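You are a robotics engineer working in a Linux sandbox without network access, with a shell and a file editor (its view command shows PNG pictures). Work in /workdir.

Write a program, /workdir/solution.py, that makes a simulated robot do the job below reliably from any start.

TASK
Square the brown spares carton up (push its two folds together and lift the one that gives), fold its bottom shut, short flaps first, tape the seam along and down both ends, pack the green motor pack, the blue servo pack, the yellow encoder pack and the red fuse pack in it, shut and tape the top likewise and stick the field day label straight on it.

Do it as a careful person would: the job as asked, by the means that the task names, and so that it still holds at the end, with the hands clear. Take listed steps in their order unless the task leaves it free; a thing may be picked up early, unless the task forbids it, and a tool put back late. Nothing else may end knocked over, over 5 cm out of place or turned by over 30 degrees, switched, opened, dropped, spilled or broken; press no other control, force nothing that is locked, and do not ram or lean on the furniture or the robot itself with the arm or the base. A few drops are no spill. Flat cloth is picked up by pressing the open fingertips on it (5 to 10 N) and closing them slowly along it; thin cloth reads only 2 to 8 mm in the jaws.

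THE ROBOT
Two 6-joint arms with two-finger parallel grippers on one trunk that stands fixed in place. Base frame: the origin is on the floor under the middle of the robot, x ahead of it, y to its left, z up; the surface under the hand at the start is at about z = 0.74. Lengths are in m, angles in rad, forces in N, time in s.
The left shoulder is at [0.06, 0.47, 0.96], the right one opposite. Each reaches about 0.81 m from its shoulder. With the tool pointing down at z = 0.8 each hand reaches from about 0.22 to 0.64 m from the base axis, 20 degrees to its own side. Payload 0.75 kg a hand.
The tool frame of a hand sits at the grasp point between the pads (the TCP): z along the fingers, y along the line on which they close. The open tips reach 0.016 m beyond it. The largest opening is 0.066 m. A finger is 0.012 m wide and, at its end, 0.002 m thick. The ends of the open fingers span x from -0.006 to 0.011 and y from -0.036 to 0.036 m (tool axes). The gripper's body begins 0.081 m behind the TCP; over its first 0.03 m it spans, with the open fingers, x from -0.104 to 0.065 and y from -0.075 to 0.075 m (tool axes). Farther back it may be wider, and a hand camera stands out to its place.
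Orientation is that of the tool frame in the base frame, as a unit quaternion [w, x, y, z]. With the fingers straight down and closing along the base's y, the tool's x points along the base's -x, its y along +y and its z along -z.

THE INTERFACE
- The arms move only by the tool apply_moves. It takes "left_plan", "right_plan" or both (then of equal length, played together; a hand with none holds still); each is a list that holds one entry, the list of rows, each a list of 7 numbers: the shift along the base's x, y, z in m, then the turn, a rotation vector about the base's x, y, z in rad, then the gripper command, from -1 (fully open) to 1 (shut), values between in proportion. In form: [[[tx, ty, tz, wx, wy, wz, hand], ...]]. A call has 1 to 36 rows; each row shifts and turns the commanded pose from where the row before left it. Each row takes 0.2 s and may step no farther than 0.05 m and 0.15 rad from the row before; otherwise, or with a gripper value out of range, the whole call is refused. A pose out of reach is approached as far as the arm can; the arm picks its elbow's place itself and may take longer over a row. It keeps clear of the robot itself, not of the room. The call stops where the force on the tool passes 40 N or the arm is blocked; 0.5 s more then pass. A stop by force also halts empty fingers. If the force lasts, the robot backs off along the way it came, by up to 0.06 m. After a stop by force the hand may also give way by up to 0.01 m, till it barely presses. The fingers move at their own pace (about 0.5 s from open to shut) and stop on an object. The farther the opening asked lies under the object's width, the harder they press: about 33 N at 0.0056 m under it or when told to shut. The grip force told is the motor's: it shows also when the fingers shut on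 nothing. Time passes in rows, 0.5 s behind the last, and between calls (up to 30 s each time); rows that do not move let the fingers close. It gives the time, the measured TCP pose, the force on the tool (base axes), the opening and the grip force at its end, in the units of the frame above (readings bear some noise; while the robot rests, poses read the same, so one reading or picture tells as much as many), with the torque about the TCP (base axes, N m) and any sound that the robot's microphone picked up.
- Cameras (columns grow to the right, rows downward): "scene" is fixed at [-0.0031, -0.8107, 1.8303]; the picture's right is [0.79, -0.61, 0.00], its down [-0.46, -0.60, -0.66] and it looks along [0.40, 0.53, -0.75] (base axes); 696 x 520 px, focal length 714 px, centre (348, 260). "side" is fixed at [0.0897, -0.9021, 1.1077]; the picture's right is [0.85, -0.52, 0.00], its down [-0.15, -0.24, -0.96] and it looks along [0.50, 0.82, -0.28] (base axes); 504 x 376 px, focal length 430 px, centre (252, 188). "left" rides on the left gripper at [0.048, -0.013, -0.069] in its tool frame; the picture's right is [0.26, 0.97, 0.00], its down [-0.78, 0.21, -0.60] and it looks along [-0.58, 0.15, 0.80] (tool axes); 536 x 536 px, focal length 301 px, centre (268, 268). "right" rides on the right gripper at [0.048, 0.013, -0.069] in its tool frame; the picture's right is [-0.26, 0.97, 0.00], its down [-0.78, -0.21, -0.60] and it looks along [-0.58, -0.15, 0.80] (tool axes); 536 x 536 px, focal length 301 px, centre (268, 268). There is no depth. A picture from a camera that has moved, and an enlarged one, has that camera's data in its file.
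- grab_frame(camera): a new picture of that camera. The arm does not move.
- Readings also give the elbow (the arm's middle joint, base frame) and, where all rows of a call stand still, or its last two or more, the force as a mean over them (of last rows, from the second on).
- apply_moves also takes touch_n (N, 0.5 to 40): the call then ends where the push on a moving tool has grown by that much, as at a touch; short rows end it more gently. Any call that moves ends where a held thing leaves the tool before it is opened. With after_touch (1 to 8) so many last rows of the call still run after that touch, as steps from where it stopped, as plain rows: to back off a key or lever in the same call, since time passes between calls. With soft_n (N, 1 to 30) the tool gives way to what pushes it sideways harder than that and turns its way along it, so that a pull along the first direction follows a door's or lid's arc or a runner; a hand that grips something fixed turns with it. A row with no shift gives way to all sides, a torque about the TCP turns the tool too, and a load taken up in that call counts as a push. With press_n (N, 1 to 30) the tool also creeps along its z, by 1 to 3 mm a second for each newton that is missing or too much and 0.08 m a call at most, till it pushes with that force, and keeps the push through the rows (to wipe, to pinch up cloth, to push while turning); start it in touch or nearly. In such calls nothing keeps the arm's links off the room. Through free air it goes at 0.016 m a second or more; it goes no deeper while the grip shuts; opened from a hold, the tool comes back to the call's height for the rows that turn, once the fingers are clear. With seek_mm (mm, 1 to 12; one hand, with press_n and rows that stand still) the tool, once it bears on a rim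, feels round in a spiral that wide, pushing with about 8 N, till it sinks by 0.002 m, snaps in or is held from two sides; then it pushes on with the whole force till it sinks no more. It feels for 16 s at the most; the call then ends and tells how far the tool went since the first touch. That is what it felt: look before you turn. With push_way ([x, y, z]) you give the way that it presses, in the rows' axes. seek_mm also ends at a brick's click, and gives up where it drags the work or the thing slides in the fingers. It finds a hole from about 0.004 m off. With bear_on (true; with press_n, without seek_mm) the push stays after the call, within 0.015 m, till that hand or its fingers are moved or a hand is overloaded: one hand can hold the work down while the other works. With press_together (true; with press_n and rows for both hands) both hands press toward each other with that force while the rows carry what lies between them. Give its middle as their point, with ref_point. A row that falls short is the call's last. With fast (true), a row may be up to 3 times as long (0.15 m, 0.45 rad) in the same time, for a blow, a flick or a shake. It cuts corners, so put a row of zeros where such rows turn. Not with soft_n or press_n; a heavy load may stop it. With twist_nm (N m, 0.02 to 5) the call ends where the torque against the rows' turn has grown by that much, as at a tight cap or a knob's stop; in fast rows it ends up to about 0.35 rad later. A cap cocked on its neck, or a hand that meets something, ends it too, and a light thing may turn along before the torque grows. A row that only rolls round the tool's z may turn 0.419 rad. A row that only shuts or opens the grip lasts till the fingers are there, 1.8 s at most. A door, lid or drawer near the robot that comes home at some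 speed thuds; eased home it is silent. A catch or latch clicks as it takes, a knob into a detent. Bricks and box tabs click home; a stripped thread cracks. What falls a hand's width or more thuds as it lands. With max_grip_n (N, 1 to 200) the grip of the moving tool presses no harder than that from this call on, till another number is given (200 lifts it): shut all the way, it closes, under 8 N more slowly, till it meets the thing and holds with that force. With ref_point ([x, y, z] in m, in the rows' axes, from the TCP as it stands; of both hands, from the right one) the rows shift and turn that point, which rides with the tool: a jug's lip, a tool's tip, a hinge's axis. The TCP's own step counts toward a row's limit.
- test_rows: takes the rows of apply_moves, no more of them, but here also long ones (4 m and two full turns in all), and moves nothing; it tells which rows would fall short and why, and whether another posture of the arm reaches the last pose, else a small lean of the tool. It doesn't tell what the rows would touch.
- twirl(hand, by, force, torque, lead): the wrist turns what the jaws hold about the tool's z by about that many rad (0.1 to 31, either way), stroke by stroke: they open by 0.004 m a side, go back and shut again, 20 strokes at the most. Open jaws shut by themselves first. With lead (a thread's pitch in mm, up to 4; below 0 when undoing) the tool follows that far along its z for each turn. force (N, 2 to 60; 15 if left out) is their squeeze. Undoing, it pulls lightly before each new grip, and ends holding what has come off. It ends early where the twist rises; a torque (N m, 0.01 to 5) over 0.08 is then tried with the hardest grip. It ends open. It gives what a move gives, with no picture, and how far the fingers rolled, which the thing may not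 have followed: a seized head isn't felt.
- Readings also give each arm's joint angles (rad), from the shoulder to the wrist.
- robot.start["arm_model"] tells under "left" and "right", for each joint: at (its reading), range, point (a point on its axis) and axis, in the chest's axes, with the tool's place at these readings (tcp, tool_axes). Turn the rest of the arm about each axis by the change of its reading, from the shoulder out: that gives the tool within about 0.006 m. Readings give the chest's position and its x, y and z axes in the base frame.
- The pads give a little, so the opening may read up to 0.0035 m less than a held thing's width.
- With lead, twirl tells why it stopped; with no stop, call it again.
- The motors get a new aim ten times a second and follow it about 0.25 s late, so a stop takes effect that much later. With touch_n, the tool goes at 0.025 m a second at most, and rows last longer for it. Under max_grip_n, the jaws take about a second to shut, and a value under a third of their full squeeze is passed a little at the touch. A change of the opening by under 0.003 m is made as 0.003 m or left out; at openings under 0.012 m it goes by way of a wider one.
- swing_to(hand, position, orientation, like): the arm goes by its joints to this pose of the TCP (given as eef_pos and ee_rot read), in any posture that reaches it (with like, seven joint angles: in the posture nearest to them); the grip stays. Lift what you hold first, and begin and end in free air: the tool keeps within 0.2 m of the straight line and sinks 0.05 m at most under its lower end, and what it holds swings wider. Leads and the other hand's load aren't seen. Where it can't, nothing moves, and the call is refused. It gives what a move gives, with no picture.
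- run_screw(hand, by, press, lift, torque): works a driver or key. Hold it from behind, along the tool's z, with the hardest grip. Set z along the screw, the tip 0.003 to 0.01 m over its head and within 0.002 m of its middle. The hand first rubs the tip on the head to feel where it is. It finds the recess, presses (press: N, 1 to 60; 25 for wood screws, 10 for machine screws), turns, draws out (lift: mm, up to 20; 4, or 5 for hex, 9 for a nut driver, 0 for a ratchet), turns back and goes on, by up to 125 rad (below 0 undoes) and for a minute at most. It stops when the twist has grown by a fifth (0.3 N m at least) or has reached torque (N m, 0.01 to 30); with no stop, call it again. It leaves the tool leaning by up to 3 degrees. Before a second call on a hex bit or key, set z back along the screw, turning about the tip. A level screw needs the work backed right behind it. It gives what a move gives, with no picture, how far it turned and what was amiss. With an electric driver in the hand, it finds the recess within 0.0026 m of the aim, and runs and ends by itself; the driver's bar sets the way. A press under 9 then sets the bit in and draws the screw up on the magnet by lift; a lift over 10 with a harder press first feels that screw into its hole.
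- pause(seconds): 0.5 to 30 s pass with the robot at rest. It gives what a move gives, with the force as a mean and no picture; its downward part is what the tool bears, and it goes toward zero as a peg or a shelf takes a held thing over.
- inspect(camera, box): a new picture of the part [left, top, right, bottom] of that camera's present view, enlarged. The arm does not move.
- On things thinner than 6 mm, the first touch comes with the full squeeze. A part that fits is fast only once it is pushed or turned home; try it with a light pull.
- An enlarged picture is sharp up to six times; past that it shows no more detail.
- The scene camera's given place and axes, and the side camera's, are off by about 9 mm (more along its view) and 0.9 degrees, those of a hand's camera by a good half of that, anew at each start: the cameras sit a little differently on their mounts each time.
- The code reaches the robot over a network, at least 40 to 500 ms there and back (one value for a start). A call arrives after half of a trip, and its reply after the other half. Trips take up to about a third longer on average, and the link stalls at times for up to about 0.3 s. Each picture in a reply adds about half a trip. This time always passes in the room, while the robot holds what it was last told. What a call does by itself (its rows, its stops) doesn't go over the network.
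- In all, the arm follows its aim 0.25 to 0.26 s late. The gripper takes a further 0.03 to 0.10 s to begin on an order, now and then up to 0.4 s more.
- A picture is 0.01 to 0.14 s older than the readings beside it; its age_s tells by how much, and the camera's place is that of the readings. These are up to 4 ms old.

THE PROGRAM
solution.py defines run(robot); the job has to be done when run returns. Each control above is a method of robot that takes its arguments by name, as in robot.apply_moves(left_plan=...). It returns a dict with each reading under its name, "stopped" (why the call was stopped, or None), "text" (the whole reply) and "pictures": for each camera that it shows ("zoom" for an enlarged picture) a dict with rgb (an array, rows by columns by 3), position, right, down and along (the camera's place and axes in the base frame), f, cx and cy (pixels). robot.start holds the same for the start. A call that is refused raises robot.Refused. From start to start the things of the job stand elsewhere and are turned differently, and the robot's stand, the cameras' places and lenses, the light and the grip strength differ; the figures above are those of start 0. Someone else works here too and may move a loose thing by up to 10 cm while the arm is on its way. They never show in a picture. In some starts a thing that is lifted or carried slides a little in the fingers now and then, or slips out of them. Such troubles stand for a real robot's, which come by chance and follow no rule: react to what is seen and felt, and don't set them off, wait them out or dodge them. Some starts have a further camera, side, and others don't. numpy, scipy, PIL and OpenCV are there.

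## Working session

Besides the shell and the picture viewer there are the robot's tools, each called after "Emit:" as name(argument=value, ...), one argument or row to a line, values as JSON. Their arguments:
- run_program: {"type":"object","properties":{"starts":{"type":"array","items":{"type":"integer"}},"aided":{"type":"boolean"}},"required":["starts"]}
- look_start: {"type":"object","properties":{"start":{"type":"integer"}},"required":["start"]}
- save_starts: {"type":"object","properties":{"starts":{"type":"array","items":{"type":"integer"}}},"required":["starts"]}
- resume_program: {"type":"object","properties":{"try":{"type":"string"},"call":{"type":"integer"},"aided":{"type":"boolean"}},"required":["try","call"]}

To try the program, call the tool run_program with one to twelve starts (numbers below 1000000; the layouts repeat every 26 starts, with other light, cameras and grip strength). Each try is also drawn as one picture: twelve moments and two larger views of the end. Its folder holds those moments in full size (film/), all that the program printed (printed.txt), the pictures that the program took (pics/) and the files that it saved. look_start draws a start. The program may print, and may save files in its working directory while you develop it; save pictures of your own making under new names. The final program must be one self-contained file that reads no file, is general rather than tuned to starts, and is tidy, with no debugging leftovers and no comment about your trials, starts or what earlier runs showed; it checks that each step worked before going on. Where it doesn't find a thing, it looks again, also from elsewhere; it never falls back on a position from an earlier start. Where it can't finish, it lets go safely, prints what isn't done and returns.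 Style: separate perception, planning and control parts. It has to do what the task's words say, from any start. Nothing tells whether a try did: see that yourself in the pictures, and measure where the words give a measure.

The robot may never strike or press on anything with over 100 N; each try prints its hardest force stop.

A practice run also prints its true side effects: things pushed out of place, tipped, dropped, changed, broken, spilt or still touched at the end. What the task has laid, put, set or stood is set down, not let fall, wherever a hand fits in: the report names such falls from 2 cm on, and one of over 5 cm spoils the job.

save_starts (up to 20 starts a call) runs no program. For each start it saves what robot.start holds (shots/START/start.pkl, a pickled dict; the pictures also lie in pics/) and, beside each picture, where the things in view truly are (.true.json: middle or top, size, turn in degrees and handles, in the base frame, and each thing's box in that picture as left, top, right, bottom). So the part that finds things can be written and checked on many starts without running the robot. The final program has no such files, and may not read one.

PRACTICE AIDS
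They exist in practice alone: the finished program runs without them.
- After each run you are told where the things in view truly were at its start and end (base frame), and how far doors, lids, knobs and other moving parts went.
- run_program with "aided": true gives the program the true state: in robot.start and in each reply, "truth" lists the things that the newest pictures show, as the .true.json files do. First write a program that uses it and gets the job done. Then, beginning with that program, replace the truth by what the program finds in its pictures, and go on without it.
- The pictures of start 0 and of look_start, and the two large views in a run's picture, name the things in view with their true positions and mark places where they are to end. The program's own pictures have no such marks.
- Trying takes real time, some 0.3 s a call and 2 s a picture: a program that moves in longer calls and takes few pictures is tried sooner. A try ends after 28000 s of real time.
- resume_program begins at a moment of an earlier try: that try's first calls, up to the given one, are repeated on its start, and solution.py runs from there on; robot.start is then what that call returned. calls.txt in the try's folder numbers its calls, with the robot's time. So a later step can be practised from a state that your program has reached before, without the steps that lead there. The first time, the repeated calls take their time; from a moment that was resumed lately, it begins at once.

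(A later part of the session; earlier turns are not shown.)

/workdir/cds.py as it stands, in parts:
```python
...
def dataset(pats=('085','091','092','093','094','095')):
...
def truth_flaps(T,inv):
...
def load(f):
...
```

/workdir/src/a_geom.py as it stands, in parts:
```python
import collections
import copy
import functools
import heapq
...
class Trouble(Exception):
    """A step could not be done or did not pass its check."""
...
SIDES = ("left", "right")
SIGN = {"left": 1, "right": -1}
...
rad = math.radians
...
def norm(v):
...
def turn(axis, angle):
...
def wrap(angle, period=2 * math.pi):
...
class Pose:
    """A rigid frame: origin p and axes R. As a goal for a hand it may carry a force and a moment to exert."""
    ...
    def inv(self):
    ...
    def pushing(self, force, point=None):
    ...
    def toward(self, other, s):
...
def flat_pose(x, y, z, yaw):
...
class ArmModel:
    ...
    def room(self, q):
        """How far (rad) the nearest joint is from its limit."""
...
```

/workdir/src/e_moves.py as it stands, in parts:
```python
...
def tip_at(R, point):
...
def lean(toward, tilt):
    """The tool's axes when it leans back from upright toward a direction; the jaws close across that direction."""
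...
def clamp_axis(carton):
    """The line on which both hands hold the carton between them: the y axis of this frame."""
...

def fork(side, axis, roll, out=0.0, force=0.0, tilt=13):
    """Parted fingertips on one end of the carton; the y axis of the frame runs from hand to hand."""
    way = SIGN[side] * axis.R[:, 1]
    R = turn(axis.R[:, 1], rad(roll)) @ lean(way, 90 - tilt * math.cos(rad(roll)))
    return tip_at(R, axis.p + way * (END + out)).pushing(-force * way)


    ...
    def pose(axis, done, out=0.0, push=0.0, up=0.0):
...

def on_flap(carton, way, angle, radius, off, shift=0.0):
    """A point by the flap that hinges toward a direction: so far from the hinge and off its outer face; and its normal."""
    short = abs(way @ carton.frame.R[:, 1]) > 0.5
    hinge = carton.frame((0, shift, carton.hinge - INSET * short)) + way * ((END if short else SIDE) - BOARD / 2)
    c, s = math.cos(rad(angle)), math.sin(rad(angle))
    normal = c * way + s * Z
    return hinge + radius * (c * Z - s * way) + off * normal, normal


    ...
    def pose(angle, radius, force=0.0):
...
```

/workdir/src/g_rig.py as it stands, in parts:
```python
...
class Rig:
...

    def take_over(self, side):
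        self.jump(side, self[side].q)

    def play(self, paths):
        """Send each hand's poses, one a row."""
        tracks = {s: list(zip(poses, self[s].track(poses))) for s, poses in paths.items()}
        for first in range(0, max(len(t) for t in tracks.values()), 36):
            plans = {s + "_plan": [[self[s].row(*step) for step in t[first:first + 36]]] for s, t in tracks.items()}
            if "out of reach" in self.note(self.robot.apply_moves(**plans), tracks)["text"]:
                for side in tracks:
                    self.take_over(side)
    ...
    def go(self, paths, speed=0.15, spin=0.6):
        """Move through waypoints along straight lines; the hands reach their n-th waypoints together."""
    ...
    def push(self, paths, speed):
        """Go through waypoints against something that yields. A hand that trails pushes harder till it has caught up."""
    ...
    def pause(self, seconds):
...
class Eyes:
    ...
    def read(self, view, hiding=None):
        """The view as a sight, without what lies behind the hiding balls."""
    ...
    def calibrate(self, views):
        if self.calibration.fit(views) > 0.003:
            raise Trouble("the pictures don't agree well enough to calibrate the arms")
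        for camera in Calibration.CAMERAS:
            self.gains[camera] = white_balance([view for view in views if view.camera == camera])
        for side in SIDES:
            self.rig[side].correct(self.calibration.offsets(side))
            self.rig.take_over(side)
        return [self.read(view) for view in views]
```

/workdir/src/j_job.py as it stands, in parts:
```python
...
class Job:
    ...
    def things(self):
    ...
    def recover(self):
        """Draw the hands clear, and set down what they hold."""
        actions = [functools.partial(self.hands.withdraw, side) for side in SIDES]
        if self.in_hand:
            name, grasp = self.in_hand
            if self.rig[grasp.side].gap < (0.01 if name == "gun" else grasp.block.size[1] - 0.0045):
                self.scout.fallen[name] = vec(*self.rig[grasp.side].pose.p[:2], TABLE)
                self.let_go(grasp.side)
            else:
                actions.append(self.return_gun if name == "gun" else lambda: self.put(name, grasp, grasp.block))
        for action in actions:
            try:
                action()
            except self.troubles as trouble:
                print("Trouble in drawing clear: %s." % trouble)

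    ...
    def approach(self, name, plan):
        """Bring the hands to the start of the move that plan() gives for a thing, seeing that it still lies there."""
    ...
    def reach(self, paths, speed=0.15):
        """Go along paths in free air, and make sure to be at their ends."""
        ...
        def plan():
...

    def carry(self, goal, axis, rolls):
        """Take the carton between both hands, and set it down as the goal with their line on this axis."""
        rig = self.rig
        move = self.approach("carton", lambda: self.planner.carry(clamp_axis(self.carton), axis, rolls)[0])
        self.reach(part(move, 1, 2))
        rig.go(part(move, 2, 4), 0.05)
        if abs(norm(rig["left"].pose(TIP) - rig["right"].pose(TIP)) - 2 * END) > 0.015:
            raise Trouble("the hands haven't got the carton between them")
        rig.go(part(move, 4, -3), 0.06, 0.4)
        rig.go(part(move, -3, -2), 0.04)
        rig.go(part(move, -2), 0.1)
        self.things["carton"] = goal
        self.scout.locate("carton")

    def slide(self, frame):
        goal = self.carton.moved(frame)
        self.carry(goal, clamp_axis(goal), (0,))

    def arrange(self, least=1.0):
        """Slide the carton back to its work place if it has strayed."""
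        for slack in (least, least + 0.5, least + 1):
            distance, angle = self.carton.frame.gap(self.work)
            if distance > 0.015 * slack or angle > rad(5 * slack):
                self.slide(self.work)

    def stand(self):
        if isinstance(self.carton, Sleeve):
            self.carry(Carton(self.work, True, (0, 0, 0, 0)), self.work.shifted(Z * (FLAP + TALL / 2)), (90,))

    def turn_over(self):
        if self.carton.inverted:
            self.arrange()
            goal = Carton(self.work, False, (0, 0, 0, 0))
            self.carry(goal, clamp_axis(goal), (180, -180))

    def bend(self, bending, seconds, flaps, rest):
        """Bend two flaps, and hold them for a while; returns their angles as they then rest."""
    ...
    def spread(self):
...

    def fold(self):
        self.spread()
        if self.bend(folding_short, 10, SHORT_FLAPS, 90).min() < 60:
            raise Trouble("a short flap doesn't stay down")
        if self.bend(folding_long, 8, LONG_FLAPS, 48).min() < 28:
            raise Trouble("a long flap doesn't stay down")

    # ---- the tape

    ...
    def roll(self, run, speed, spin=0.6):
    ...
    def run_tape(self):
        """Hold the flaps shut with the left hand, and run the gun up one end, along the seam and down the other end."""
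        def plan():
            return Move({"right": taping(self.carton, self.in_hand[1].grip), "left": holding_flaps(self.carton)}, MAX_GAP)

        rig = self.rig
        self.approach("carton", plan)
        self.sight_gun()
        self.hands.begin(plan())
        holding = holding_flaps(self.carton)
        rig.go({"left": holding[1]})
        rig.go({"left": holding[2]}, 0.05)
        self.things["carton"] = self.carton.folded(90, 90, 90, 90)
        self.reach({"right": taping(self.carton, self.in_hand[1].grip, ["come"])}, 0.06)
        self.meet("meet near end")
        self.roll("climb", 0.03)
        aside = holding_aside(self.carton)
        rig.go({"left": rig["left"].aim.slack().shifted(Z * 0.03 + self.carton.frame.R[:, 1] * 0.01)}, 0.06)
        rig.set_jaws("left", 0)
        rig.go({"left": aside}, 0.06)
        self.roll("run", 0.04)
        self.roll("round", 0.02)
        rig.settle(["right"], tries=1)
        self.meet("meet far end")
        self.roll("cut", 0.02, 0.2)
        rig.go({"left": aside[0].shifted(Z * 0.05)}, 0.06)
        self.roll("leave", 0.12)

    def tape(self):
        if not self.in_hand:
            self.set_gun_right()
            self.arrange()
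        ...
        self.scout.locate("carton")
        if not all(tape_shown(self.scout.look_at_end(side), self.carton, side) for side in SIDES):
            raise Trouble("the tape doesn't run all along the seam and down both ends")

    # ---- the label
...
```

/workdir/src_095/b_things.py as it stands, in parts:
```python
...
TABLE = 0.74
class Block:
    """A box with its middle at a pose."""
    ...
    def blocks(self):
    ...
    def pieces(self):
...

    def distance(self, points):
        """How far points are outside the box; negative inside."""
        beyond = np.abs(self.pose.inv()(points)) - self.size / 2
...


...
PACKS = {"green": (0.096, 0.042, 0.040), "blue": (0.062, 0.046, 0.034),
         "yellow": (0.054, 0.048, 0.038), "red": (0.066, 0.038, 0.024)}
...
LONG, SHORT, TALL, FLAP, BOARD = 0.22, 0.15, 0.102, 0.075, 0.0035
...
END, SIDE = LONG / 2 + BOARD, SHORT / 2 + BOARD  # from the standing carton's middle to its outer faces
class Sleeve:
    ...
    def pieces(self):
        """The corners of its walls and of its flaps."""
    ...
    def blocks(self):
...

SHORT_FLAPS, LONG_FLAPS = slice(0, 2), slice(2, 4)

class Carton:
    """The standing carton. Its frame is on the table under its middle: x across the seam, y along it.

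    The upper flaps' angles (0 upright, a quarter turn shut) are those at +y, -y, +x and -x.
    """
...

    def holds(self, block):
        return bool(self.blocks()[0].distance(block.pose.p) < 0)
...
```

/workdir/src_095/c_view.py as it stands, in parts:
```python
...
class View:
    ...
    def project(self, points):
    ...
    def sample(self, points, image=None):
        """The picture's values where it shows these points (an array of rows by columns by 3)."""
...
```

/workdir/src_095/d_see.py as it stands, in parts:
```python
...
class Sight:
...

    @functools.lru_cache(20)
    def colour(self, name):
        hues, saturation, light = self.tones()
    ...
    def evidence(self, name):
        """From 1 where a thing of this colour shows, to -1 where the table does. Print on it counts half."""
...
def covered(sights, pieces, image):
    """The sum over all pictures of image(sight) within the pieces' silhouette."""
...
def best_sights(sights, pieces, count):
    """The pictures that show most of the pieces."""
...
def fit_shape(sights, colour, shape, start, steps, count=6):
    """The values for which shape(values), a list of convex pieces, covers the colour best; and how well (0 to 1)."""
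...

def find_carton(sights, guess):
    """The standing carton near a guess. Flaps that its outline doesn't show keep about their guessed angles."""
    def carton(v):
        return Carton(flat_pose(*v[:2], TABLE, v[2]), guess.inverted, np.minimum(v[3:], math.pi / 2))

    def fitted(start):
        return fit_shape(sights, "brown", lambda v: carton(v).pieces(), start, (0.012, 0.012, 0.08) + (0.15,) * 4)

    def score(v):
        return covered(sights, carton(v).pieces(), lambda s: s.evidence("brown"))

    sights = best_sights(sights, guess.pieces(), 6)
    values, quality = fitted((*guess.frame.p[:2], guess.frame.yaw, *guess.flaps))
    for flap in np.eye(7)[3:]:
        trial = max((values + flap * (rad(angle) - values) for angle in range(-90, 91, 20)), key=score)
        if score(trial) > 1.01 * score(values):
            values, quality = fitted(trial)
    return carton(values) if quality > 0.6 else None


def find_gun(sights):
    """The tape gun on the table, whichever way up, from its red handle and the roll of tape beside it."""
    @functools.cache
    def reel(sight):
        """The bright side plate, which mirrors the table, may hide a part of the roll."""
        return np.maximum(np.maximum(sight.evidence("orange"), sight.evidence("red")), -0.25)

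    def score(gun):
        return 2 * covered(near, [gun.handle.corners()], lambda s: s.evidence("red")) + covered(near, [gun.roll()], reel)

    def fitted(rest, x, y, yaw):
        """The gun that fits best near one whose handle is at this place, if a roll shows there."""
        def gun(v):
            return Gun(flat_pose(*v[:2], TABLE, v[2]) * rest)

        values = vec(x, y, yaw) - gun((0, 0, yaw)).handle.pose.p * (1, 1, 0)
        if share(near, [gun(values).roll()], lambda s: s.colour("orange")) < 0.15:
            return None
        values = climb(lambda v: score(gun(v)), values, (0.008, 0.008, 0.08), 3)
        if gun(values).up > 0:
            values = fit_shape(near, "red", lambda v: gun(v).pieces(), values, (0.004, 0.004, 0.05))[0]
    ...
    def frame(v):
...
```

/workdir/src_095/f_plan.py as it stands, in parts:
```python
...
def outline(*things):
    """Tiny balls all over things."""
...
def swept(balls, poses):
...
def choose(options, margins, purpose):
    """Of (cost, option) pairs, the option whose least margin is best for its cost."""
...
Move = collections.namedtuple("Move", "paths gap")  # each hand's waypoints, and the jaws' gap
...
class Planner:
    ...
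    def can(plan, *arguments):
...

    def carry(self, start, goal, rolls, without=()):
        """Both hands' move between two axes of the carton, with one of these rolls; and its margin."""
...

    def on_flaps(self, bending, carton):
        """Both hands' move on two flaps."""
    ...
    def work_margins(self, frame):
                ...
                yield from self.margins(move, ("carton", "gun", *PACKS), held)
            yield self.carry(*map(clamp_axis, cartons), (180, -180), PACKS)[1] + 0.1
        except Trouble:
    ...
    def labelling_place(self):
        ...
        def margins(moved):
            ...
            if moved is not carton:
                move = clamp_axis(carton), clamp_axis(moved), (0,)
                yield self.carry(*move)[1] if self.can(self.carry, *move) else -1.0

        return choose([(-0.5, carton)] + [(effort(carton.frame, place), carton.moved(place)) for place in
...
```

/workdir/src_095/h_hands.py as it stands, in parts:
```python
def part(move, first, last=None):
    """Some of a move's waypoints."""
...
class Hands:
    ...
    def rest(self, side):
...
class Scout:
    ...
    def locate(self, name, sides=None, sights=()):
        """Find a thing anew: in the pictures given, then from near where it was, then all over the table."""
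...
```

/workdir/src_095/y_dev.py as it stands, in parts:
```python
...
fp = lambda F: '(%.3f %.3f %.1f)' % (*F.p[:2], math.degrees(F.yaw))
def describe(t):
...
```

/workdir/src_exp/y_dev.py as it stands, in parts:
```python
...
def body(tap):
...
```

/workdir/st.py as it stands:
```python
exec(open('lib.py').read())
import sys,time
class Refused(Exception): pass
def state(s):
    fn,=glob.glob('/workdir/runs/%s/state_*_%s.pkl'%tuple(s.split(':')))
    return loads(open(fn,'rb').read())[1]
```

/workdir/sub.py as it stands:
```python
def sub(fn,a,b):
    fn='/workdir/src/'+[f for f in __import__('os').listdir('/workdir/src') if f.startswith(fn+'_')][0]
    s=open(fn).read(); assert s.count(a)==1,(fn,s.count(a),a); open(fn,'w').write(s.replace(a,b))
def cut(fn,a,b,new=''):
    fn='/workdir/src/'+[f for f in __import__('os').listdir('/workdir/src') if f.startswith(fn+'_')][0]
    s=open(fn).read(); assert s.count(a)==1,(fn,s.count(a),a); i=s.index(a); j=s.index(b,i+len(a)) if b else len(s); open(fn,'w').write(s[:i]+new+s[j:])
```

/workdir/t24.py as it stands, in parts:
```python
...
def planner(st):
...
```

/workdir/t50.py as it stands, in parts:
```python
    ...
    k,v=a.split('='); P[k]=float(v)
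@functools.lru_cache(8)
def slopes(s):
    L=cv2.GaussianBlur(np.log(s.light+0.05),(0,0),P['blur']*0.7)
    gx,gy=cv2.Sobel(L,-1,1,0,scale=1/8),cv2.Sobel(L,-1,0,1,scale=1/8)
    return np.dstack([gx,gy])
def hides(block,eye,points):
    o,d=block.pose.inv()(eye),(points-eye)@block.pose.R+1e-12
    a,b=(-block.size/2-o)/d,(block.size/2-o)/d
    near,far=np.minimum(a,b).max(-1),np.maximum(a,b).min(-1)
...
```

```bash
cd /workdir; cp -r src src_098; cat > /tmp/ed.py <<'EOF'
from sub import *
# ---- flap finder
sub('b','''SHORT_FLAPS, LONG_FLAPS = slice(0, 2), slice(2, 4)''','''SHORT_FLAPS, LONG_FLAPS = [0, 1], [2, 3]''')
cut('b','''    The upper flaps' angles (0 upright''','''    def holds(self, block):''','''    The upper flaps' angles (0 upright, a quarter turn shut) are those at +y, -y, +x and -x. The flaps whose numbers are
    in unsure have been bent since they were last seen.
    """

    unsure = ()

    def __init__(self, frame, inverted, flaps, unsure=()):
        self.frame, self.inverted, self.flaps, self.unsure = frame, inverted, np.array(flaps, float), unsure
        self.hinge = TALL + (FLAP if inverted else BOARD / 2)
        self.top = self.hinge + BOARD / 2

    def moved(self, frame):
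        return Carton(frame, self.inverted, self.flaps, self.unsure)

    def folded(self, *degrees):
        return Carton(self.frame, self.inverted, np.radians(degrees))

    def bent(self, flaps, angle):
        """The carton with these flaps taken to be at an angle, till they are seen."""
        return Carton(self.frame, self.inverted, np.where(np.isin(range(4), flaps), angle, self.flaps),
                      sorted({*self.unsure, *flaps}))

''')
sub('b','''    def distance(self, points):
        """How far points are outside''','''    def hides(self, eye, points):
        """Which points lie behind the box as seen from the eye."""
        start, ways = self.pose.inv()(eye), (points - eye) @ self.pose.R + 1e-12
        crossings = np.array([(sign * self.size / 2 - start) / ways for sign in (1, -1)])
        enters, leaves = crossings.min(0).max(-1), crossings.max(0).min(-1)
        return (enters < np.minimum(leaves, 0.985)) & (leaves > 0)

    def distance(self, points):
        """How far points are outside''')
sub('d','''    @functools.lru_cache(20)
    def colour(self, name):''','''    @functools.lru_cache(8)
    def slopes(self):
        """How fast the light changes along the picture's two axes, relative to itself."""
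        level = cv2.GaussianBlur(np.log(self.light + 0.05), (0, 0), 0.7)
        return np.dstack([cv2.Sobel(level, -1, *order, scale=1 / 8) for order in ((1, 0), (0, 1))])

    @functools.lru_cache(20)
    def colour(self, name):''')
cut('d','def find_carton(sights, guess):','def find_gun(sights):','''def find_carton(sights, guess):
    """The standing carton near a guess, with the angles of the flaps that are unsure."""
    def placed(carton, free):
        """The carton where its outline fits best, with these flaps free to bend; and how well it fits."""
        def shifted(v):
            flaps = carton.flaps.copy()
            flaps[free] = np.minimum(v[3:], math.pi / 2)
            return Carton(flat_pose(*v[:2], TABLE, v[2]), carton.inverted, flaps)

        values, quality = fit_shape(sights, "brown", lambda v: shifted(v).pieces(),
                                    (*carton.frame.p[:2], carton.frame.yaw, *carton.flaps[free]),
                                    (0.012, 0.012, 0.08) + (0.15,) * len(free))
        return shifted(values), quality

    sights, unsure = best_sights(sights, guess.pieces(), 6), list(guess.unsure)
    carton, quality = placed(guess, unsure)
    for _ in range(2 * bool(unsure)):
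        for flap in unsure:
            carton = carton.bent([flap], flap_angle(sights, carton, flap, guess.flaps[flap]))
        carton, quality = placed(carton, [])
    return carton if quality > 0.6 else None


def flap_angle(sights, carton, flap, likely):
    """The angle at which a flap's edges show best, and its outline fits."""
    angles = np.radians(np.arange(-102, 91, 2))
    trials = [carton.bent([flap], angle) for angle in angles]
    flaps = [trial.blocks()[1 + flap] for trial in trials]
    rim = np.array([(0, y, 0.5) for y in np.linspace(-0.45, 0.45, 14)]
                   + [(0, y, z) for y in (-0.5, 0.5) for z in np.linspace(-0.1, 0.45, 5)])
    points, onward = (np.array([block.pose(rim * block.size + step * np.where(rim[:, 2:] == 0.5, Y, Z)) for block in flaps])
                      for step in (0, 0.002))
    body, *others = (block for k, block in enumerate(carton.blocks()) if k != 1 + flap)
    screens = [Block(body.pose.shifted(-Z * 0.01), body.size), *others]
    edges = sum(edge_strength(sight, points, onward, screens).mean(1) for sight in sights)
    cover = np.array([covered(sights, trial.pieces(), lambda s: s.evidence("brown")) for trial in trials[::4]])
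    outlines = np.interp(angles, angles[::4], cover / max(cover.max(), 1))
    return angles[np.argmax(edges + 10 * outlines - 0.03 * np.abs(angles - likely))]


def edge_strength(sight, points, onward, screens):
    """From 0.5 where an edge runs from a point onward, to -0.5 where none does; 0 where a screen hides the point."""
    view = sight.view
    pixels = view.project(points)
    across = (view.project(onward) - pixels)[..., ::-1] * (-1, 1)
    across /= np.linalg.norm(across, axis=2, keepdims=True) + 1e-9
    slopes = [cv2.remap(sight.slopes(), (pixels + off * across).astype(np.float32), None, cv2.INTER_LINEAR)
              for off in range(-2, 3)]
    shown = (view.sample(points, view.clear) > 0) & ~np.any([block.hides(view.pose.p, points) for block in screens], 0)
    return shown * (np.minimum(np.abs((slopes * across).sum(3)).max(0) / 0.15, 1) - 0.5)


''')
sub('j','''        self.reach(part(move, 1, 2))
        self.rig.push(part(move, 2, -3), 0.045)
        self.rig.pause(seconds)
        self.rig.go(part(move, -3), 0.08)
        angles = np.degrees(self.carton.flaps)
        angles[flaps] = rest
        self.things["carton"] = self.carton.folded(*angles)
        return''','''        self.things["carton"] = self.carton.bent(flaps, rad(rest))
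        self.reach(part(move, 1, 2))
        self.rig.push(part(move, 2, -3), 0.045)
        self.rig.pause(seconds)
        self.rig.go(part(move, -3), 0.08)
        return''')
sub('j','''        self.things["carton"] = self.carton.folded(90, 90, 90, 90)
        self.reach({"right": taping''','''        self.things["carton"] = self.carton.bent(LONG_FLAPS, rad(70))
        self.reach({"right": taping''')
sub('j','''        self.roll("cut", 0.02, 0.2)
''','''        self.roll("cut", 0.02, 0.2)
        self.things["carton"] = self.carton.folded(90, 90, 90, 90)
''')
sub('j','''for side in SIDES):
            raise Trouble("the tape doesn't run''','''for side in SIDES):
            self.things["carton"] = self.carton.bent(LONG_FLAPS, rad(90))
            raise Trouble("the tape doesn't run''')
EOF
PYTHONPATH=. python3 /tmp/ed.py; cat lib.py; cat > t53.py <<'EOF'
import sys,time
src=open('cds.py').read().split("if __name__")[0]; exec(src)
E=[];P=[];P0=[];tt=[]
for f,T,pos,yaw in dataset():
    if '095_start8' in f and int(f[-19:-16])>=250: continue
    S,g,r=load(f)
    if r is None or abs(pos[2]-(0.911 if g.inverted else 0.748))>0.01: continue
    t=np.minimum(truth_flaps(T,g.inverted),90)
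    for fl in ([0,1],[2,3]):
        if np.isnan(t[fl]).any() or (t>88).all() or np.abs(t[fl]).max()<3: continue
        if fl==[0,1] and (t[2:]>10).any(): continue
        a=np.where(np.isnan(t),np.degrees(g.flaps),t)
        exp=90 if fl==[0,1] else (48 if t[fl].mean()>0 else -17 if g.inverted else -51)
        gg=Carton(g.frame,g.inverted,np.radians(a)).bent(fl,rad(exp))
        t0=time.time(); c=find_carton(S,gg); tt.append(time.time()-t0)
        if c is None: print(f,'None'); continue
        e=(np.degrees(c.flaps)-t)[fl]; E+=list(e)
        P.append(np.r_[(c.frame.p[:2]-r.frame.p[:2])*1000,wrap(math.degrees(c.frame.yaw)-yaw-90,180)]); P0.append(wrap(math.degrees(r.frame.yaw)-yaw-90,180))
        if np.abs(e).max()>12: print(f[5:-16],fl,len(S),'new',np.degrees(c.flaps).round(),'true',t,P[-1])
E=np.abs(E);P=np.abs(P);print(len(E),(E>12).sum(),np.median(E),np.percentile(P,[50,90,100],axis=0),np.percentile(np.abs(P0),[50,90,100]),np.mean(tt))
EOF
python3 t53.py
```

```text
import glob,re
for f in sorted(glob.glob('/workdir/src/[a-y]_*.py')): exec(open(f).read())
def gridded(im,hx,hy,step,every=0.01,c=(0,0)):
    im=im.copy()
    for x in np.arange(math.ceil((c[0]-hx)/every)*every,c[0]+hx,every):
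        u=int(round((x-c[0]+hx)/step)); cv2.line(im,(u,0),(u,8),(255,255,0),1); cv2.putText(im,'%d'%round(x*1000),(u-10,20),0,0.33,(255,255,0))
        for y in np.arange(math.ceil((c[1]-hy)/every)*every,c[1]+hy,every):
            v=int(round((hy-y+c[1])/step)); im[max(v-1,0):v+1,max(u-1,0):u+1]=(255,255,0); cv2.putText(im,'%d'%round(y*1000),(0,v+3),0,0.33,(255,255,0))
    return im
def out(ims,fn='/workdir/v/a.png',cols=None):
    H=max(i.shape[0] for i in ims); W=max(i.shape[1] for i in ims); cols=cols or len(ims)
    ims=[np.pad(i if i.ndim==3 else np.dstack([i]*3),((0,H-i.shape[0]),(0,W-i.shape[1]),(0,0))) for i in ims]; ims+=[ims[0]*0]*(-len(ims)%cols)
    cv2.imwrite(fn,np.vstack([np.hstack(ims[k:k+cols]) for k in range(0,len(ims),cols)])[...,::-1])
def truth(st):
    T={}
    for f in glob.glob('/workdir/shots/%d/pics/*.true.json'%st):
        for t in json.load(open(f))['things']: T[t['name'].replace('brown spares ','')]=t
    return T
def start(st): return pickle.load(open('/workdir/shots/%d/start.pkl'%st,'rb'))
SH=vec(0.006,0,0)
SIZE={'green motor pack':PACKS['green'],'blue servo pack':PACKS['blue'],'yellow encoder pack':PACKS['yellow'],'red fuse pack':PACKS['red']}
from types import SimpleNamespace as NS
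SV=[0,2,3,5,8,9,11,12,13,17,20,24]
def survey(st,cal=True):
    S=pickle.load(open('/workdir/runs/056_start%d/shots.pkl'%st,'rb')); s=start(st)
    V=[View(x['pic'],x['camera'],NS(read=x['read'],reported=Pose(*x['reported']),gap=0.066) if x['read'] is not None else None) for x in S]
    C=Calibration({h:Arm(h,s).model for h in SIDES})
    if cal:
        C.errors=pickle.load(open('/workdir/cal/e%d.pkl'%st,'rb'))
        for v in V: C.place(v)
    return V,C
def flat_truth(st):
    T=truth(st)['carton inside']; y=rad(T['yaw']); R=turn(Z,y)
    return Pose(vec(T['top'][0],T['top'][1],0.74)+R@vec(0.075,0.045,0)+SH,R)
def pack_truth(st,n):
    t=truth(st).get(n)
    return None if t is None else flat_pose(*t['centre'],rad(t['yaw'])).shifted(SH)
def vis(v,P):
    u=v.project(P); ok=(u>2).all(-1)&(u<np.array(v.rgb.shape[1::-1])-3).all(-1)&(v.pose.inv()(P)[...,2]>0.02); ui=u[ok].round().astype(int); ok2=v.clear[ui[:,1],ui[:,0]]>0
    return v.rgb[ui[ok2,1],ui[ok2,0]].astype(float)

def sights(st):
    V,C=survey(st); g={c:white_balance([v for v in V if v.camera==c]) for c in C.CAMERAS}
    return [Sight(v,g[v.camera]) for v in V]
def draw(im,v,pieces,col=(255,0,255)):
    for p in pieces:
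        if (v.pose.inv()(p)[:,2]>0.01).all(): cv2.polylines(im,[cv2.convexHull((v.project(p)*16).astype(np.int32))],True,col,1,cv2.LINE_AA,4)
    return im
091_start0/f_217 [2, 3] 2 new [  0.   0. -16.   8.] true [  0.   0. -15. -10.] [-1.125  0.375  1.   ]
095_start14/f_293 [2, 3] 2 new [  0.   0. -14.   8.] true [  0.   0. -13.  -9.] [-3.375  0.375 -0.443]
428 2 1.0 [[0.75  0.375 0.57 ]
 [2.25  1.5   1.276]
 [4.875 2.25  2.892]] [0.573 1.292 2.538] 0.3027613430379707
```

```bash
cd /workdir; cat > /tmp/ed.py <<'EOF'
from sub import *
cut('j','''    def fold(self):''','''        if self.bend(folding_long''','''    def fold(self):
        """Fold the short flaps down, unless a long one lies over them already, and then the long ones."""
        flaps = np.degrees((self.scout.locate("carton") if self.tries else self.carton).flaps)
        if flaps[SHORT_FLAPS].min() < 60 or flaps[LONG_FLAPS].max() < 40:
            self.spread()
            if self.bend(folding_short, 10, SHORT_FLAPS, 90).min() < 60:
                raise Trouble("a short flap doesn't stay down")
''')
# ---- carrying
cut('e','def fork(side, axis','def on_flap(','''def fork(side, axis, roll, out=0.0, force=0.0, tilt=13, skew=0):
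    """Fingertips on one end of the carton; the y axis of the frame runs from hand to hand."""
    way = SIGN[side] * axis.R[:, 1]
    R = turn(axis.R[:, 1], rad(roll)) @ turn(Z, rad(skew)) @ lean(way, 90 - tilt * math.cos(rad(roll)))
    return tip_at(R, axis.p + way * (END + out)).pushing(-force * way)


def carried(start, goal, lift):
    """The line between the hands on its way at a height over the table (0 in sliding), with the part of the way done."""
    ends = [Pose((*end.p[:2], TABLE + lift), end.R) if lift else end for end in (start, goal)]
    return [(ends[0].toward(ends[1], done), done) for done in np.linspace(0, 1, 9)]


def carrying(side, start, goal, roll, lift, force, first, tilt, skew, over):
    """One hand's part in moving the carton between both hands, rolling it over on the way or else sliding it."""
    def pose(axis, done, out=0.0, push=0.0, up=0.0):
        return fork(side, axis.shifted(Z * up), first + done * roll, out, push, tilt, skew)

    return ([pose(start, 0, 0.04, up=over), pose(start, 0, 0.022, up=0.01), pose(start, 0, 0.003), pose(start, 0, 0, force)]
            + [pose(axis, done, 0, force) for axis, done in carried(start, goal, lift)]
            + [pose(goal, 1, 0, force, -0.002), pose(goal, 1, 0.022, up=0.01), pose(goal, 1, 0.04, up=over)])


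''')
cut('f','''    def carry(self, start, goal''','''    def on_flaps(self''','''    def both_ends(self, start, goal, roll, lift, gap, without):
        """Both hands' move between two axes of the carton, and its margin. Shut fingers may meet the ends askew."""
        def margins(paths):
            return self.margins(Move(paths, gap), ("carton", *without))

        force = 14 if self.world.packed else 8
        styles = list(itertools.product((0, 20, -20, 40, -40), (13, 17), [0], [0.17]) if roll else
                      itertools.product([0], (17, 35, 56), [0] if gap else (0, 20, -20, 40, -40), (0.17, 0.09)))
        paths = {side: choose([(0.005 * abs(aside + skew) - over + 0.17,
                                carrying(side, start, goal, roll, lift, force, first + aside, tilt, skew, over))
                               for first in (0, 180) for aside, tilt, skew, over in styles],
                              lambda path: margins({side: path}), "carry the carton") for side in SIDES}
        return Move(paths, gap), min(margins(paths))

    def rolling(self, carton, goal, rolls, without=()):
        """The move that rolls the carton over to an axis by one of these angles, clear of what stands round; and its margin."""
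        start = clamp_axis(carton)
        balls = swept(outline(carton), [start.inv()])

        def best(roll):
            rooms = {lift: self.world.room(swept(balls, [axis * Pose(R=turn(Y, rad(done * roll))) for axis, done
                                                         in carried(start, goal, lift)]), ("carton", "table", *without))
                     for lift in (0.16, 0.19, 0.22, 0.25)}
            for lift in sorted(rooms, key=lambda lift: -min(rooms[lift], 0.6)):
                with contextlib.suppress(Trouble):
                    move, margin = self.both_ends(start, goal, roll, lift, 0.045, without)
                    return move, min(margin, 0.3 + rooms[lift])
            return None, -1.0

        return choose([(0.0, best(roll)) for roll in rolls], lambda option: option[1:], "roll the carton over")

    def sliding(self, carton, frame):
        """The move that slides the standing carton to a frame, and its margin."""
        axes = clamp_axis(carton), clamp_axis(carton.moved(frame))
        with contextlib.suppress(Trouble):
            return self.both_ends(*axes, 0, 0, 0.045, ())
        move, margin = self.both_ends(*axes, 0, 0, 0, ())
        return move, 0.3 * margin

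''')
sub('a','import collections\n','import collections\nimport contextlib\n')
sub('f','''self.carry(*map(clamp_axis, cartons), (180, -180), PACKS)[1] + 0.1''','''self.rolling(cartons[0], clamp_axis(cartons[1]), (180, -180), PACKS)[1] + 0.1''')
sub('f','''                move = clamp_axis(carton), clamp_axis(moved), (0,)
                yield self.carry(*move)[1] if self.can(self.carry, *move) else -1.0
''','''                yield self.sliding(carton, moved.frame)[1] if self.can(self.sliding, carton, moved.frame) else -1.0
''')
sub('j','''    def carry(self, goal, axis, rolls):
        """Take the carton between both hands, and set it down as the goal with their line on this axis."""
        rig = self.rig
        move = self.approach("carton", lambda: self.planner.carry(clamp_axis(self.carton), axis, rolls)[0])
''','''    def carry(self, goal, plan, *arguments):
        """Take the carton between both hands, and set it down as the goal, by the move that the plan gives for it."""
        rig = self.rig
        move = self.approach("carton", lambda: plan(self.carton, *arguments)[0])
''')
sub('j','''        goal = self.carton.moved(frame)
        self.carry(goal, clamp_axis(goal), (0,))
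''','''        self.carry(self.carton.moved(frame), self.planner.sliding, frame)
''')
sub('j','''            if distance > 0.015 * slack or angle > rad(5 * slack):
''','''            strayed = distance > 0.015 * slack or angle > rad(5 * slack)
            if strayed and self.planner.can(self.planner.sliding, self.carton, self.work):
''')
sub('j','''self.carry(Carton(self.work, True, (0, 0, 0, 0)), self.work.shifted(Z * (FLAP + TALL / 2)), (90,))''','''axis = self.work.shifted(Z * (FLAP + TALL / 2))
            self.carry(Carton(self.work, True, (0, 0, 0, 0)), self.planner.rolling, axis, (90,))''')
sub('j','''self.carry(goal, clamp_axis(goal), (180, -180))''','''self.carry(goal, self.planner.rolling, clamp_axis(goal), (180, -180))''')
# ---- take over
sub('h','''                break
        self.rig.take_over(side)
''','''                break

    def take_over(self, side):
        """The robot refuses this while the hands are close together."""
        try:
            self.rig.take_over(side)
        except self.rig.robot.Refused:
            self.rest(side)
            self.rig.take_over(side)
''')
sub('j','''[functools.partial(self.hands.withdraw, side) for side in SIDES]''','''[functools.partial(action, side) for action in (self.hands.withdraw, self.hands.take_over) for side in SIDES]''')
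EOF
PYTHONPATH=. python3 /tmp/ed.py; cat dry2.py; grep -n "carry" dry2.py t4*.py exp/full.py | head
```

```text
exec(open('lib.py').read())
import sys,time
stat={}
def callers(): return [f.name for f in traceback.extract_stack()[:-2]]
def play(self,paths):
    tr={s:self[s].track(p) for s,p in paths.items()}
    n=max(len(t) for t in tr.values()); stat['t']+=0.2*n+0.7
    for k in range(0,n,2):
        B=[J.planner.balls(s,[self[s].model.chain(tr[s][min(k,len(tr[s])-1)] if s in tr else self[s].q)[0]],self[s].gap,J.hands.held[s]) for s in SIDES]
        d=apart(*B)
        if d<stat['apart'][0]: stat['apart']=(round(d,3),[c for c in callers() if c not in('go','swing')][-2:])
    for s,p in paths.items():
        a=self[s]; dq=np.abs(np.diff(np.vstack([a.q,tr[s]]),axis=0)).max()
        if dq>stat['dq'][0]: stat['dq']=(round(dq,2),[c for c in callers() if c not in('go','swing')][-2:])
        a.read=tr[s][-1]-a.offsets; a.aim=p[-1]; g=(1-a.jaws)*MAX_GAP/2; c=callers()
        if c[-1]=='set_jaws': a.gap=g+(0.007 if c[-2]=='take' else 0.017 if c[-2]=='take_gun' else 0)
def jump(self,side,q):
    a=self[side]; a.read=q-a.offsets; a.aim=a.pose; stat['t']+=4; stat['jumps'].append(side[0]+('!' if J.hands.held[side] is not None else ''))
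def pause(self,s): stat['t']+=s
Rig.play,Rig.jump,Rig.pause=play,jump,pause
def sights_(self,c): stat['pics']+=len(c); return [1]*len(c)
Scout.sights=sights_; Job.sight_gun=lambda s:None; tape_shown=lambda *a:True; Scout.find=staticmethod(lambda s,n,g=None:copy.copy(g)); shown_in_place=lambda *a:True
seen=set(); find_label=lambda s,p:p
def find_pack(s,n,levels):
    b=J.things[n]; first=(st,n) not in seen; seen.add((st,n))
    return Block(b.pose.shifted(J.carton.frame.R[:,1]*(-0.016 if first and os.environ.get('OFF') else 0)),b.size)
def survey_(self):
    self.planner.world=(lambda e,t,c:World(e,t,c[c[:,2]<TABLE+0.28]))(*pickle.load(open('cal/w%d.pkl'%st,'rb')))
    self.planner.world.things['gun']=Gun(self.planner.world.things['gun'].frame)
    for s in SIDES: jump(self.rig,s,self.rig[s].model.rate(surveying(s,self.rig[s].model.shoulder)[-1:],self.rig[s].q)[1])
Scout.survey=survey_
for st in ([int(a) for a in sys.argv[1:]] or SV):
    stat=dict(t=0,pics=0,apart=(1,),dq=(0,),jumps=[]); J=Job(NS(start=start(st),Refused=KeyboardInterrupt)); t=time.time(); r='ok'
    for w,step in J.steps():
        try: step()
        except Trouble as e:
            r='%s: %s %s'%(w,e,[f.name for f in traceback.extract_tb(e.__traceback__)][1:]); tb=e.__traceback__
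            while tb:
                if tb.tb_frame.f_code.co_name=='route' and 'floor' in tb.tb_frame.f_locals:
                    L=tb.tb_frame.f_locals; r+=' needed %.3f here %.3f goal %.3f'%(L['floor'],L['clearance'](L['here'],L['here']),L['clearance'](L['goal'],L['goal']))
                    b=J.planner.balls(L['side'],[L['model'].chain(np.array(L[k]))[0] for k in ('here','goal')],L['gap'],L['held']); print('apart',apart(b,L['others']),np.array([L[k] for k in ('here','goal')]),[L['model'].chain(np.array(L[k]))[0].p for k in ('here','goal')], 'other',J.rig[OTHER[L['side']]].aim.p)
                tb=tb.tb_next
            break
    stat['t']=round(stat['t']); stat['jumps']=''.join(stat['jumps']); print(st,r,*stat.values(),'cpu%.0f'%(time.time()-t),flush=True)
exp/full.py:3:    for n in ('bend','finish','carry'): after(job,n,lambda: snap(tap,'c','scene',job.carton.frame((0,0,0.1)),0.5))
```

```bash
cd /workdir; (OMP_NUM_THREADS=1 OPENBLAS_NUM_THREADS=1 python3 dry2.py 0 3 8 12 17 24 > /tmp/a.txt 2>&1 &) ; cat > /tmp/a.py <<'EOF'
exec(open('st.py').read())
J=state('095_start8:226'); P=J.planner
c=J.carton; print(describe(c),fp(J.work), describe(J.things['feeder']))
goal=J.work.shifted(Z*(FLAP+TALL/2)); start=clamp_axis(c); balls=swept(outline(c),[start.inv()])
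for lift in (0.16,0.19,0.22,0.25):
    r=P.world.room(swept(balls,[a*Pose(R=turn(Y,rad(d*90))) for a,d in carried(start,goal,lift)]),('carton','table'))
    try: m=P.both_ends(start,goal,90,lift,0.045,())[1]
    except Trouble: m=None
    print(lift,r,m)
a,d=carried(start,goal,0.126)[-1]; B=swept(balls,[a*Pose(R=turn(Y,rad(90)))]); print(B[:,2].min(),B[:,2].max())
t=time.time(); mv,m=P.rolling(c,goal,(90,)); print(m,mv.paths['left'][6].p,time.time()-t)
EOF
OMP_NUM_THREADS=1 python3 /tmp/a.py; ls runs/095_start17/state*; grep "^#" runs/095_start17/log.txt | tail -22 | cut -c1-200
```

```text
sleeve(0.406 -0.210 -61.3) 93 (0.410 -0.140 35.0) (0.504 0.009 -1.7)
0.16 -0.22759378517154416 0.16050316206731272
0.19 0.40814741389639 0.16050316206731272
0.22 1.0 0.16050316206731272
0.25 1.0 0.16050316206731272
0.74 0.9920000000000001
0.16050316206731272 [ 0.342 -0.08   0.967] 0.2950301170349121
runs/095_start17/state_00_0.pkl
runs/095_start17/state_01_103.pkl
runs/095_start17/state_01_116.pkl
runs/095_start17/state_01_132.pkl
runs/095_start17/state_01_48.pkl
runs/095_start17/state_01_65.pkl
runs/095_start17/state_01_84.pkl
runs/095_start17/state_02_148.pkl
runs/095_start17/state_02_152.pkl
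runs/095_start17/state_03_180.pkl
runs/095_start17/state_04_204.pkl
runs/095_start17/state_04_208.pkl
runs/095_start17/state_04_230.pkl
runs/095_start17/state_04_258.pkl
runs/095_start17/state_05_282.pkl
runs/095_start17/state_05_286.pkl
runs/095_start17/state_05_308.pkl
runs/095_start17/state_05_318.pkl
runs/095_start17/state_05_335.pkl
runs/095_start17/state_05_343.pkl
runs/095_start17/state_05_351.pkl
runs/095_start17/state_05_359.pkl
# find_pack blue block(0.583 0.019 138.9) h0.034 0.3s 
# find_sleeve  sleeve(0.376 -0.203 -29.9) 3 0.2s TRUE in [0.359, -0.242, 0.818] y-30.0 tNone bb=0 bt=0 bw=178 fb=0 ft=0 lb=0 lt=0 lw=2
# find_sleeve  sleeve(0.382 -0.158 -56.2) 2 0.2s TRUE in [0.35, -0.182, 0.818] y-56.0 tNone bb=0 bt=0 bw=178 fb=0 ft=0 lb=0 lt=0 lw=2 rb=0
# find_sleeve  sleeve(0.414 -0.148 -81.3) 3 0.2s TRUE in [0.376, -0.154, 0.818] y-81.0 tNone bb=0 bt=0 bw=178 fb=0 ft=0 lb=0 lt=0 lw=2 rb=0
# STEP 2 squaring the carton up 148
# find_sleeve  sleeve(0.414 -0.148 -81.0) 2 0.2s TRUE in [0.376, -0.154, 0.818] y-81.0 tNone bb=0 bt=0 bw=178 fb=0 ft=0 lb=0 lt=0 lw=2 rb=0
# find_sleeve  sleeve(0.423 -0.146 -82.1) 93 0.2s TRUE in [0.384, -0.15, 0.818] y-82.0 tNone bb=0 bt=0 bw=88 lb=0 lt=0 lw=91 rb=0 rt=0 rw=91
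# STEP 3 standing it bottom up 180
# find_carton  carton(0.409 -0.139 35.3) inv [-1.  2. -0. -4.] 0.2s TRUE in [0.411, -0.135, 0.911] y-54.0 tNone bb=0 bt=0 bw=91 fb=0 lb=0 lt=0 lw=88 rb=0 rw=88
# STEP 4 folding its bottom shut 204
# find_carton  carton(0.409 -0.139 35.0) inv [-1.  2.  0. -3.] 0.2s TRUE in [0.411, -0.135, 0.911] y-54.0 tNone bb=0 bt=0 bw=91 fb=0 lb=0 lt=0 lw=88 rb=0 rw=88
# find_carton  carton(0.403 -0.139 35.6) inv [  6.   2. -16. -11.] 0.2s TRUE in [0.404, -0.136, 0.911] y-55.0 tNone bb=-15 bt=0 bw=91 fb=-11 lb=0 lt=0 lw=88 rb=0 rw=88
# find_carton  carton(0.401 -0.137 37.9) inv [ 90.  90. -17. -14.] 0.2s TRUE in [0.403, -0.136, 0.911] y-53.0 tNone bb=-15 bw=91 fb=-11 ft=0 lb=94 lt=0 lw=88 rb=94 rw=88
# find_carton  carton(0.407 -0.131 46.6) inv [90. 90. 54. 55.] 0.3s TRUE in [0.41, -0.13, 0.911] y-43.0 tNone bb=53 bw=92 fb=53 ft=0 lb=94 lt=0 lw=87 rb=94 rw=87
# STEP 5 taping its bottom 282
# find_gun  (0.463 -0.646 5.9) up1 z[-0.1  1.   0. ] 0.3s 
# find_carton  carton(0.422 -0.132 37.4) inv [90. 90. 52. 56.] 0.2s TRUE in [0.422, -0.129, 0.911] y-52.0 tNone bb=52 bw=92 fb=52 ft=0 lb=94 lt=0 lw=87 rb=94 rw=87
# TROUBLE stopped in row 3 (right hand): the held thing left the tool; the commanded pose is now the measured one
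# find_gun  (0.530 -0.385 -66.9) up0 z[-0.   0.1  1. ] 0.4s 
# find_gun  (0.545 -0.373 -59.7) up1 z[0.9 0.5 0. ] 0.3s 
# find_gun  (0.545 -0.373 -59.8) up1 z[0.9 0.5 0. ] 0.4s 
# find_gun  (0.544 -0.373 -60.0) up1 z[0.9 0.5 0. ] 0.3s 
```

```bash
cd /workdir; grep -l "left the tool" runs/*/log.txt | while read f; do grep "STOP=.*left the tool" $f | cut -c1-150 | sed "s|^|${f:5:14} |" | sed 's/STOP=.*//'; done; grep -n "hoist" t*.py exp/*.py | head; cat /tmp/a.txt
```

```text
057_start13/lo 95 apply [('l', 3)] t=137.3 put/lower/reach 
080_start6/log 57 apply [('l', 6)] t=105.8 lower/travel/swing 
085_start1/log 93 apply [('l', 13)] t=159.2 lower/travel/swing 
085_start3/log 55 apply [('l', 5)] t=98.9 make_room/park/take 
085_start5/log 113 apply [('r', 5)] t=221.4 park/hand_over/take 
085_start7/log 507 apply [('r', 5)] t=879.7 lower/travel/swing 
085_start9/log 464 apply [('r', 5)] t=755.3 attempt/pack/take 
085_start9/log 516 apply [('l', 5)] t=829.4 pack/hand_over/take 
085_start9/log 735 apply [('r', 36)] t=1157.2 begin/travel/swing 
086_start9/log 757 apply [('r', 13)] t=1163.4 travel/swing/swing 
095_start13/lo 162 apply [('l', 5)] t=249.2 make_room/park/take 
095_start17/lo 324 apply [('r', 3)] t=581.6 begin/travel/swing 
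t45.py:13:    p=hoisting(gun,J.gun_place,sign,tilts,M.shoulder)
t46.py:3:t=time.time(); m,P=pl.gun_hoisting(J.gun_place); print(time.time()-t,list(pl.margins(m,('gun','table'))),fp(P))
t46.py:15:        res.append('%d:%s%.0f'%(k%4,'ok' if pl.can(pl.gun_hoisting,home) else 'NO',time.time()-t))
t47.py:6:    p=hoisting(gun,J.gun_place,sign,tilts,M.shoulder)
t48.py:12:        if not pl.can(pl.gun_hoisting,home):
t48.py:16:                    p=hoisting(g,home,sign,(t0,5,-40),M.shoulder)
exp/q5.py:17:                move=job.planner.gun_hoisting(job.gun_place)[0]
0 ok 981 116 (-0.006, ['fold', 'bend']) (np.float64(0.33), ['tape', 'run_tape']) lrllr!r!llr!r!l!l cpu20
```

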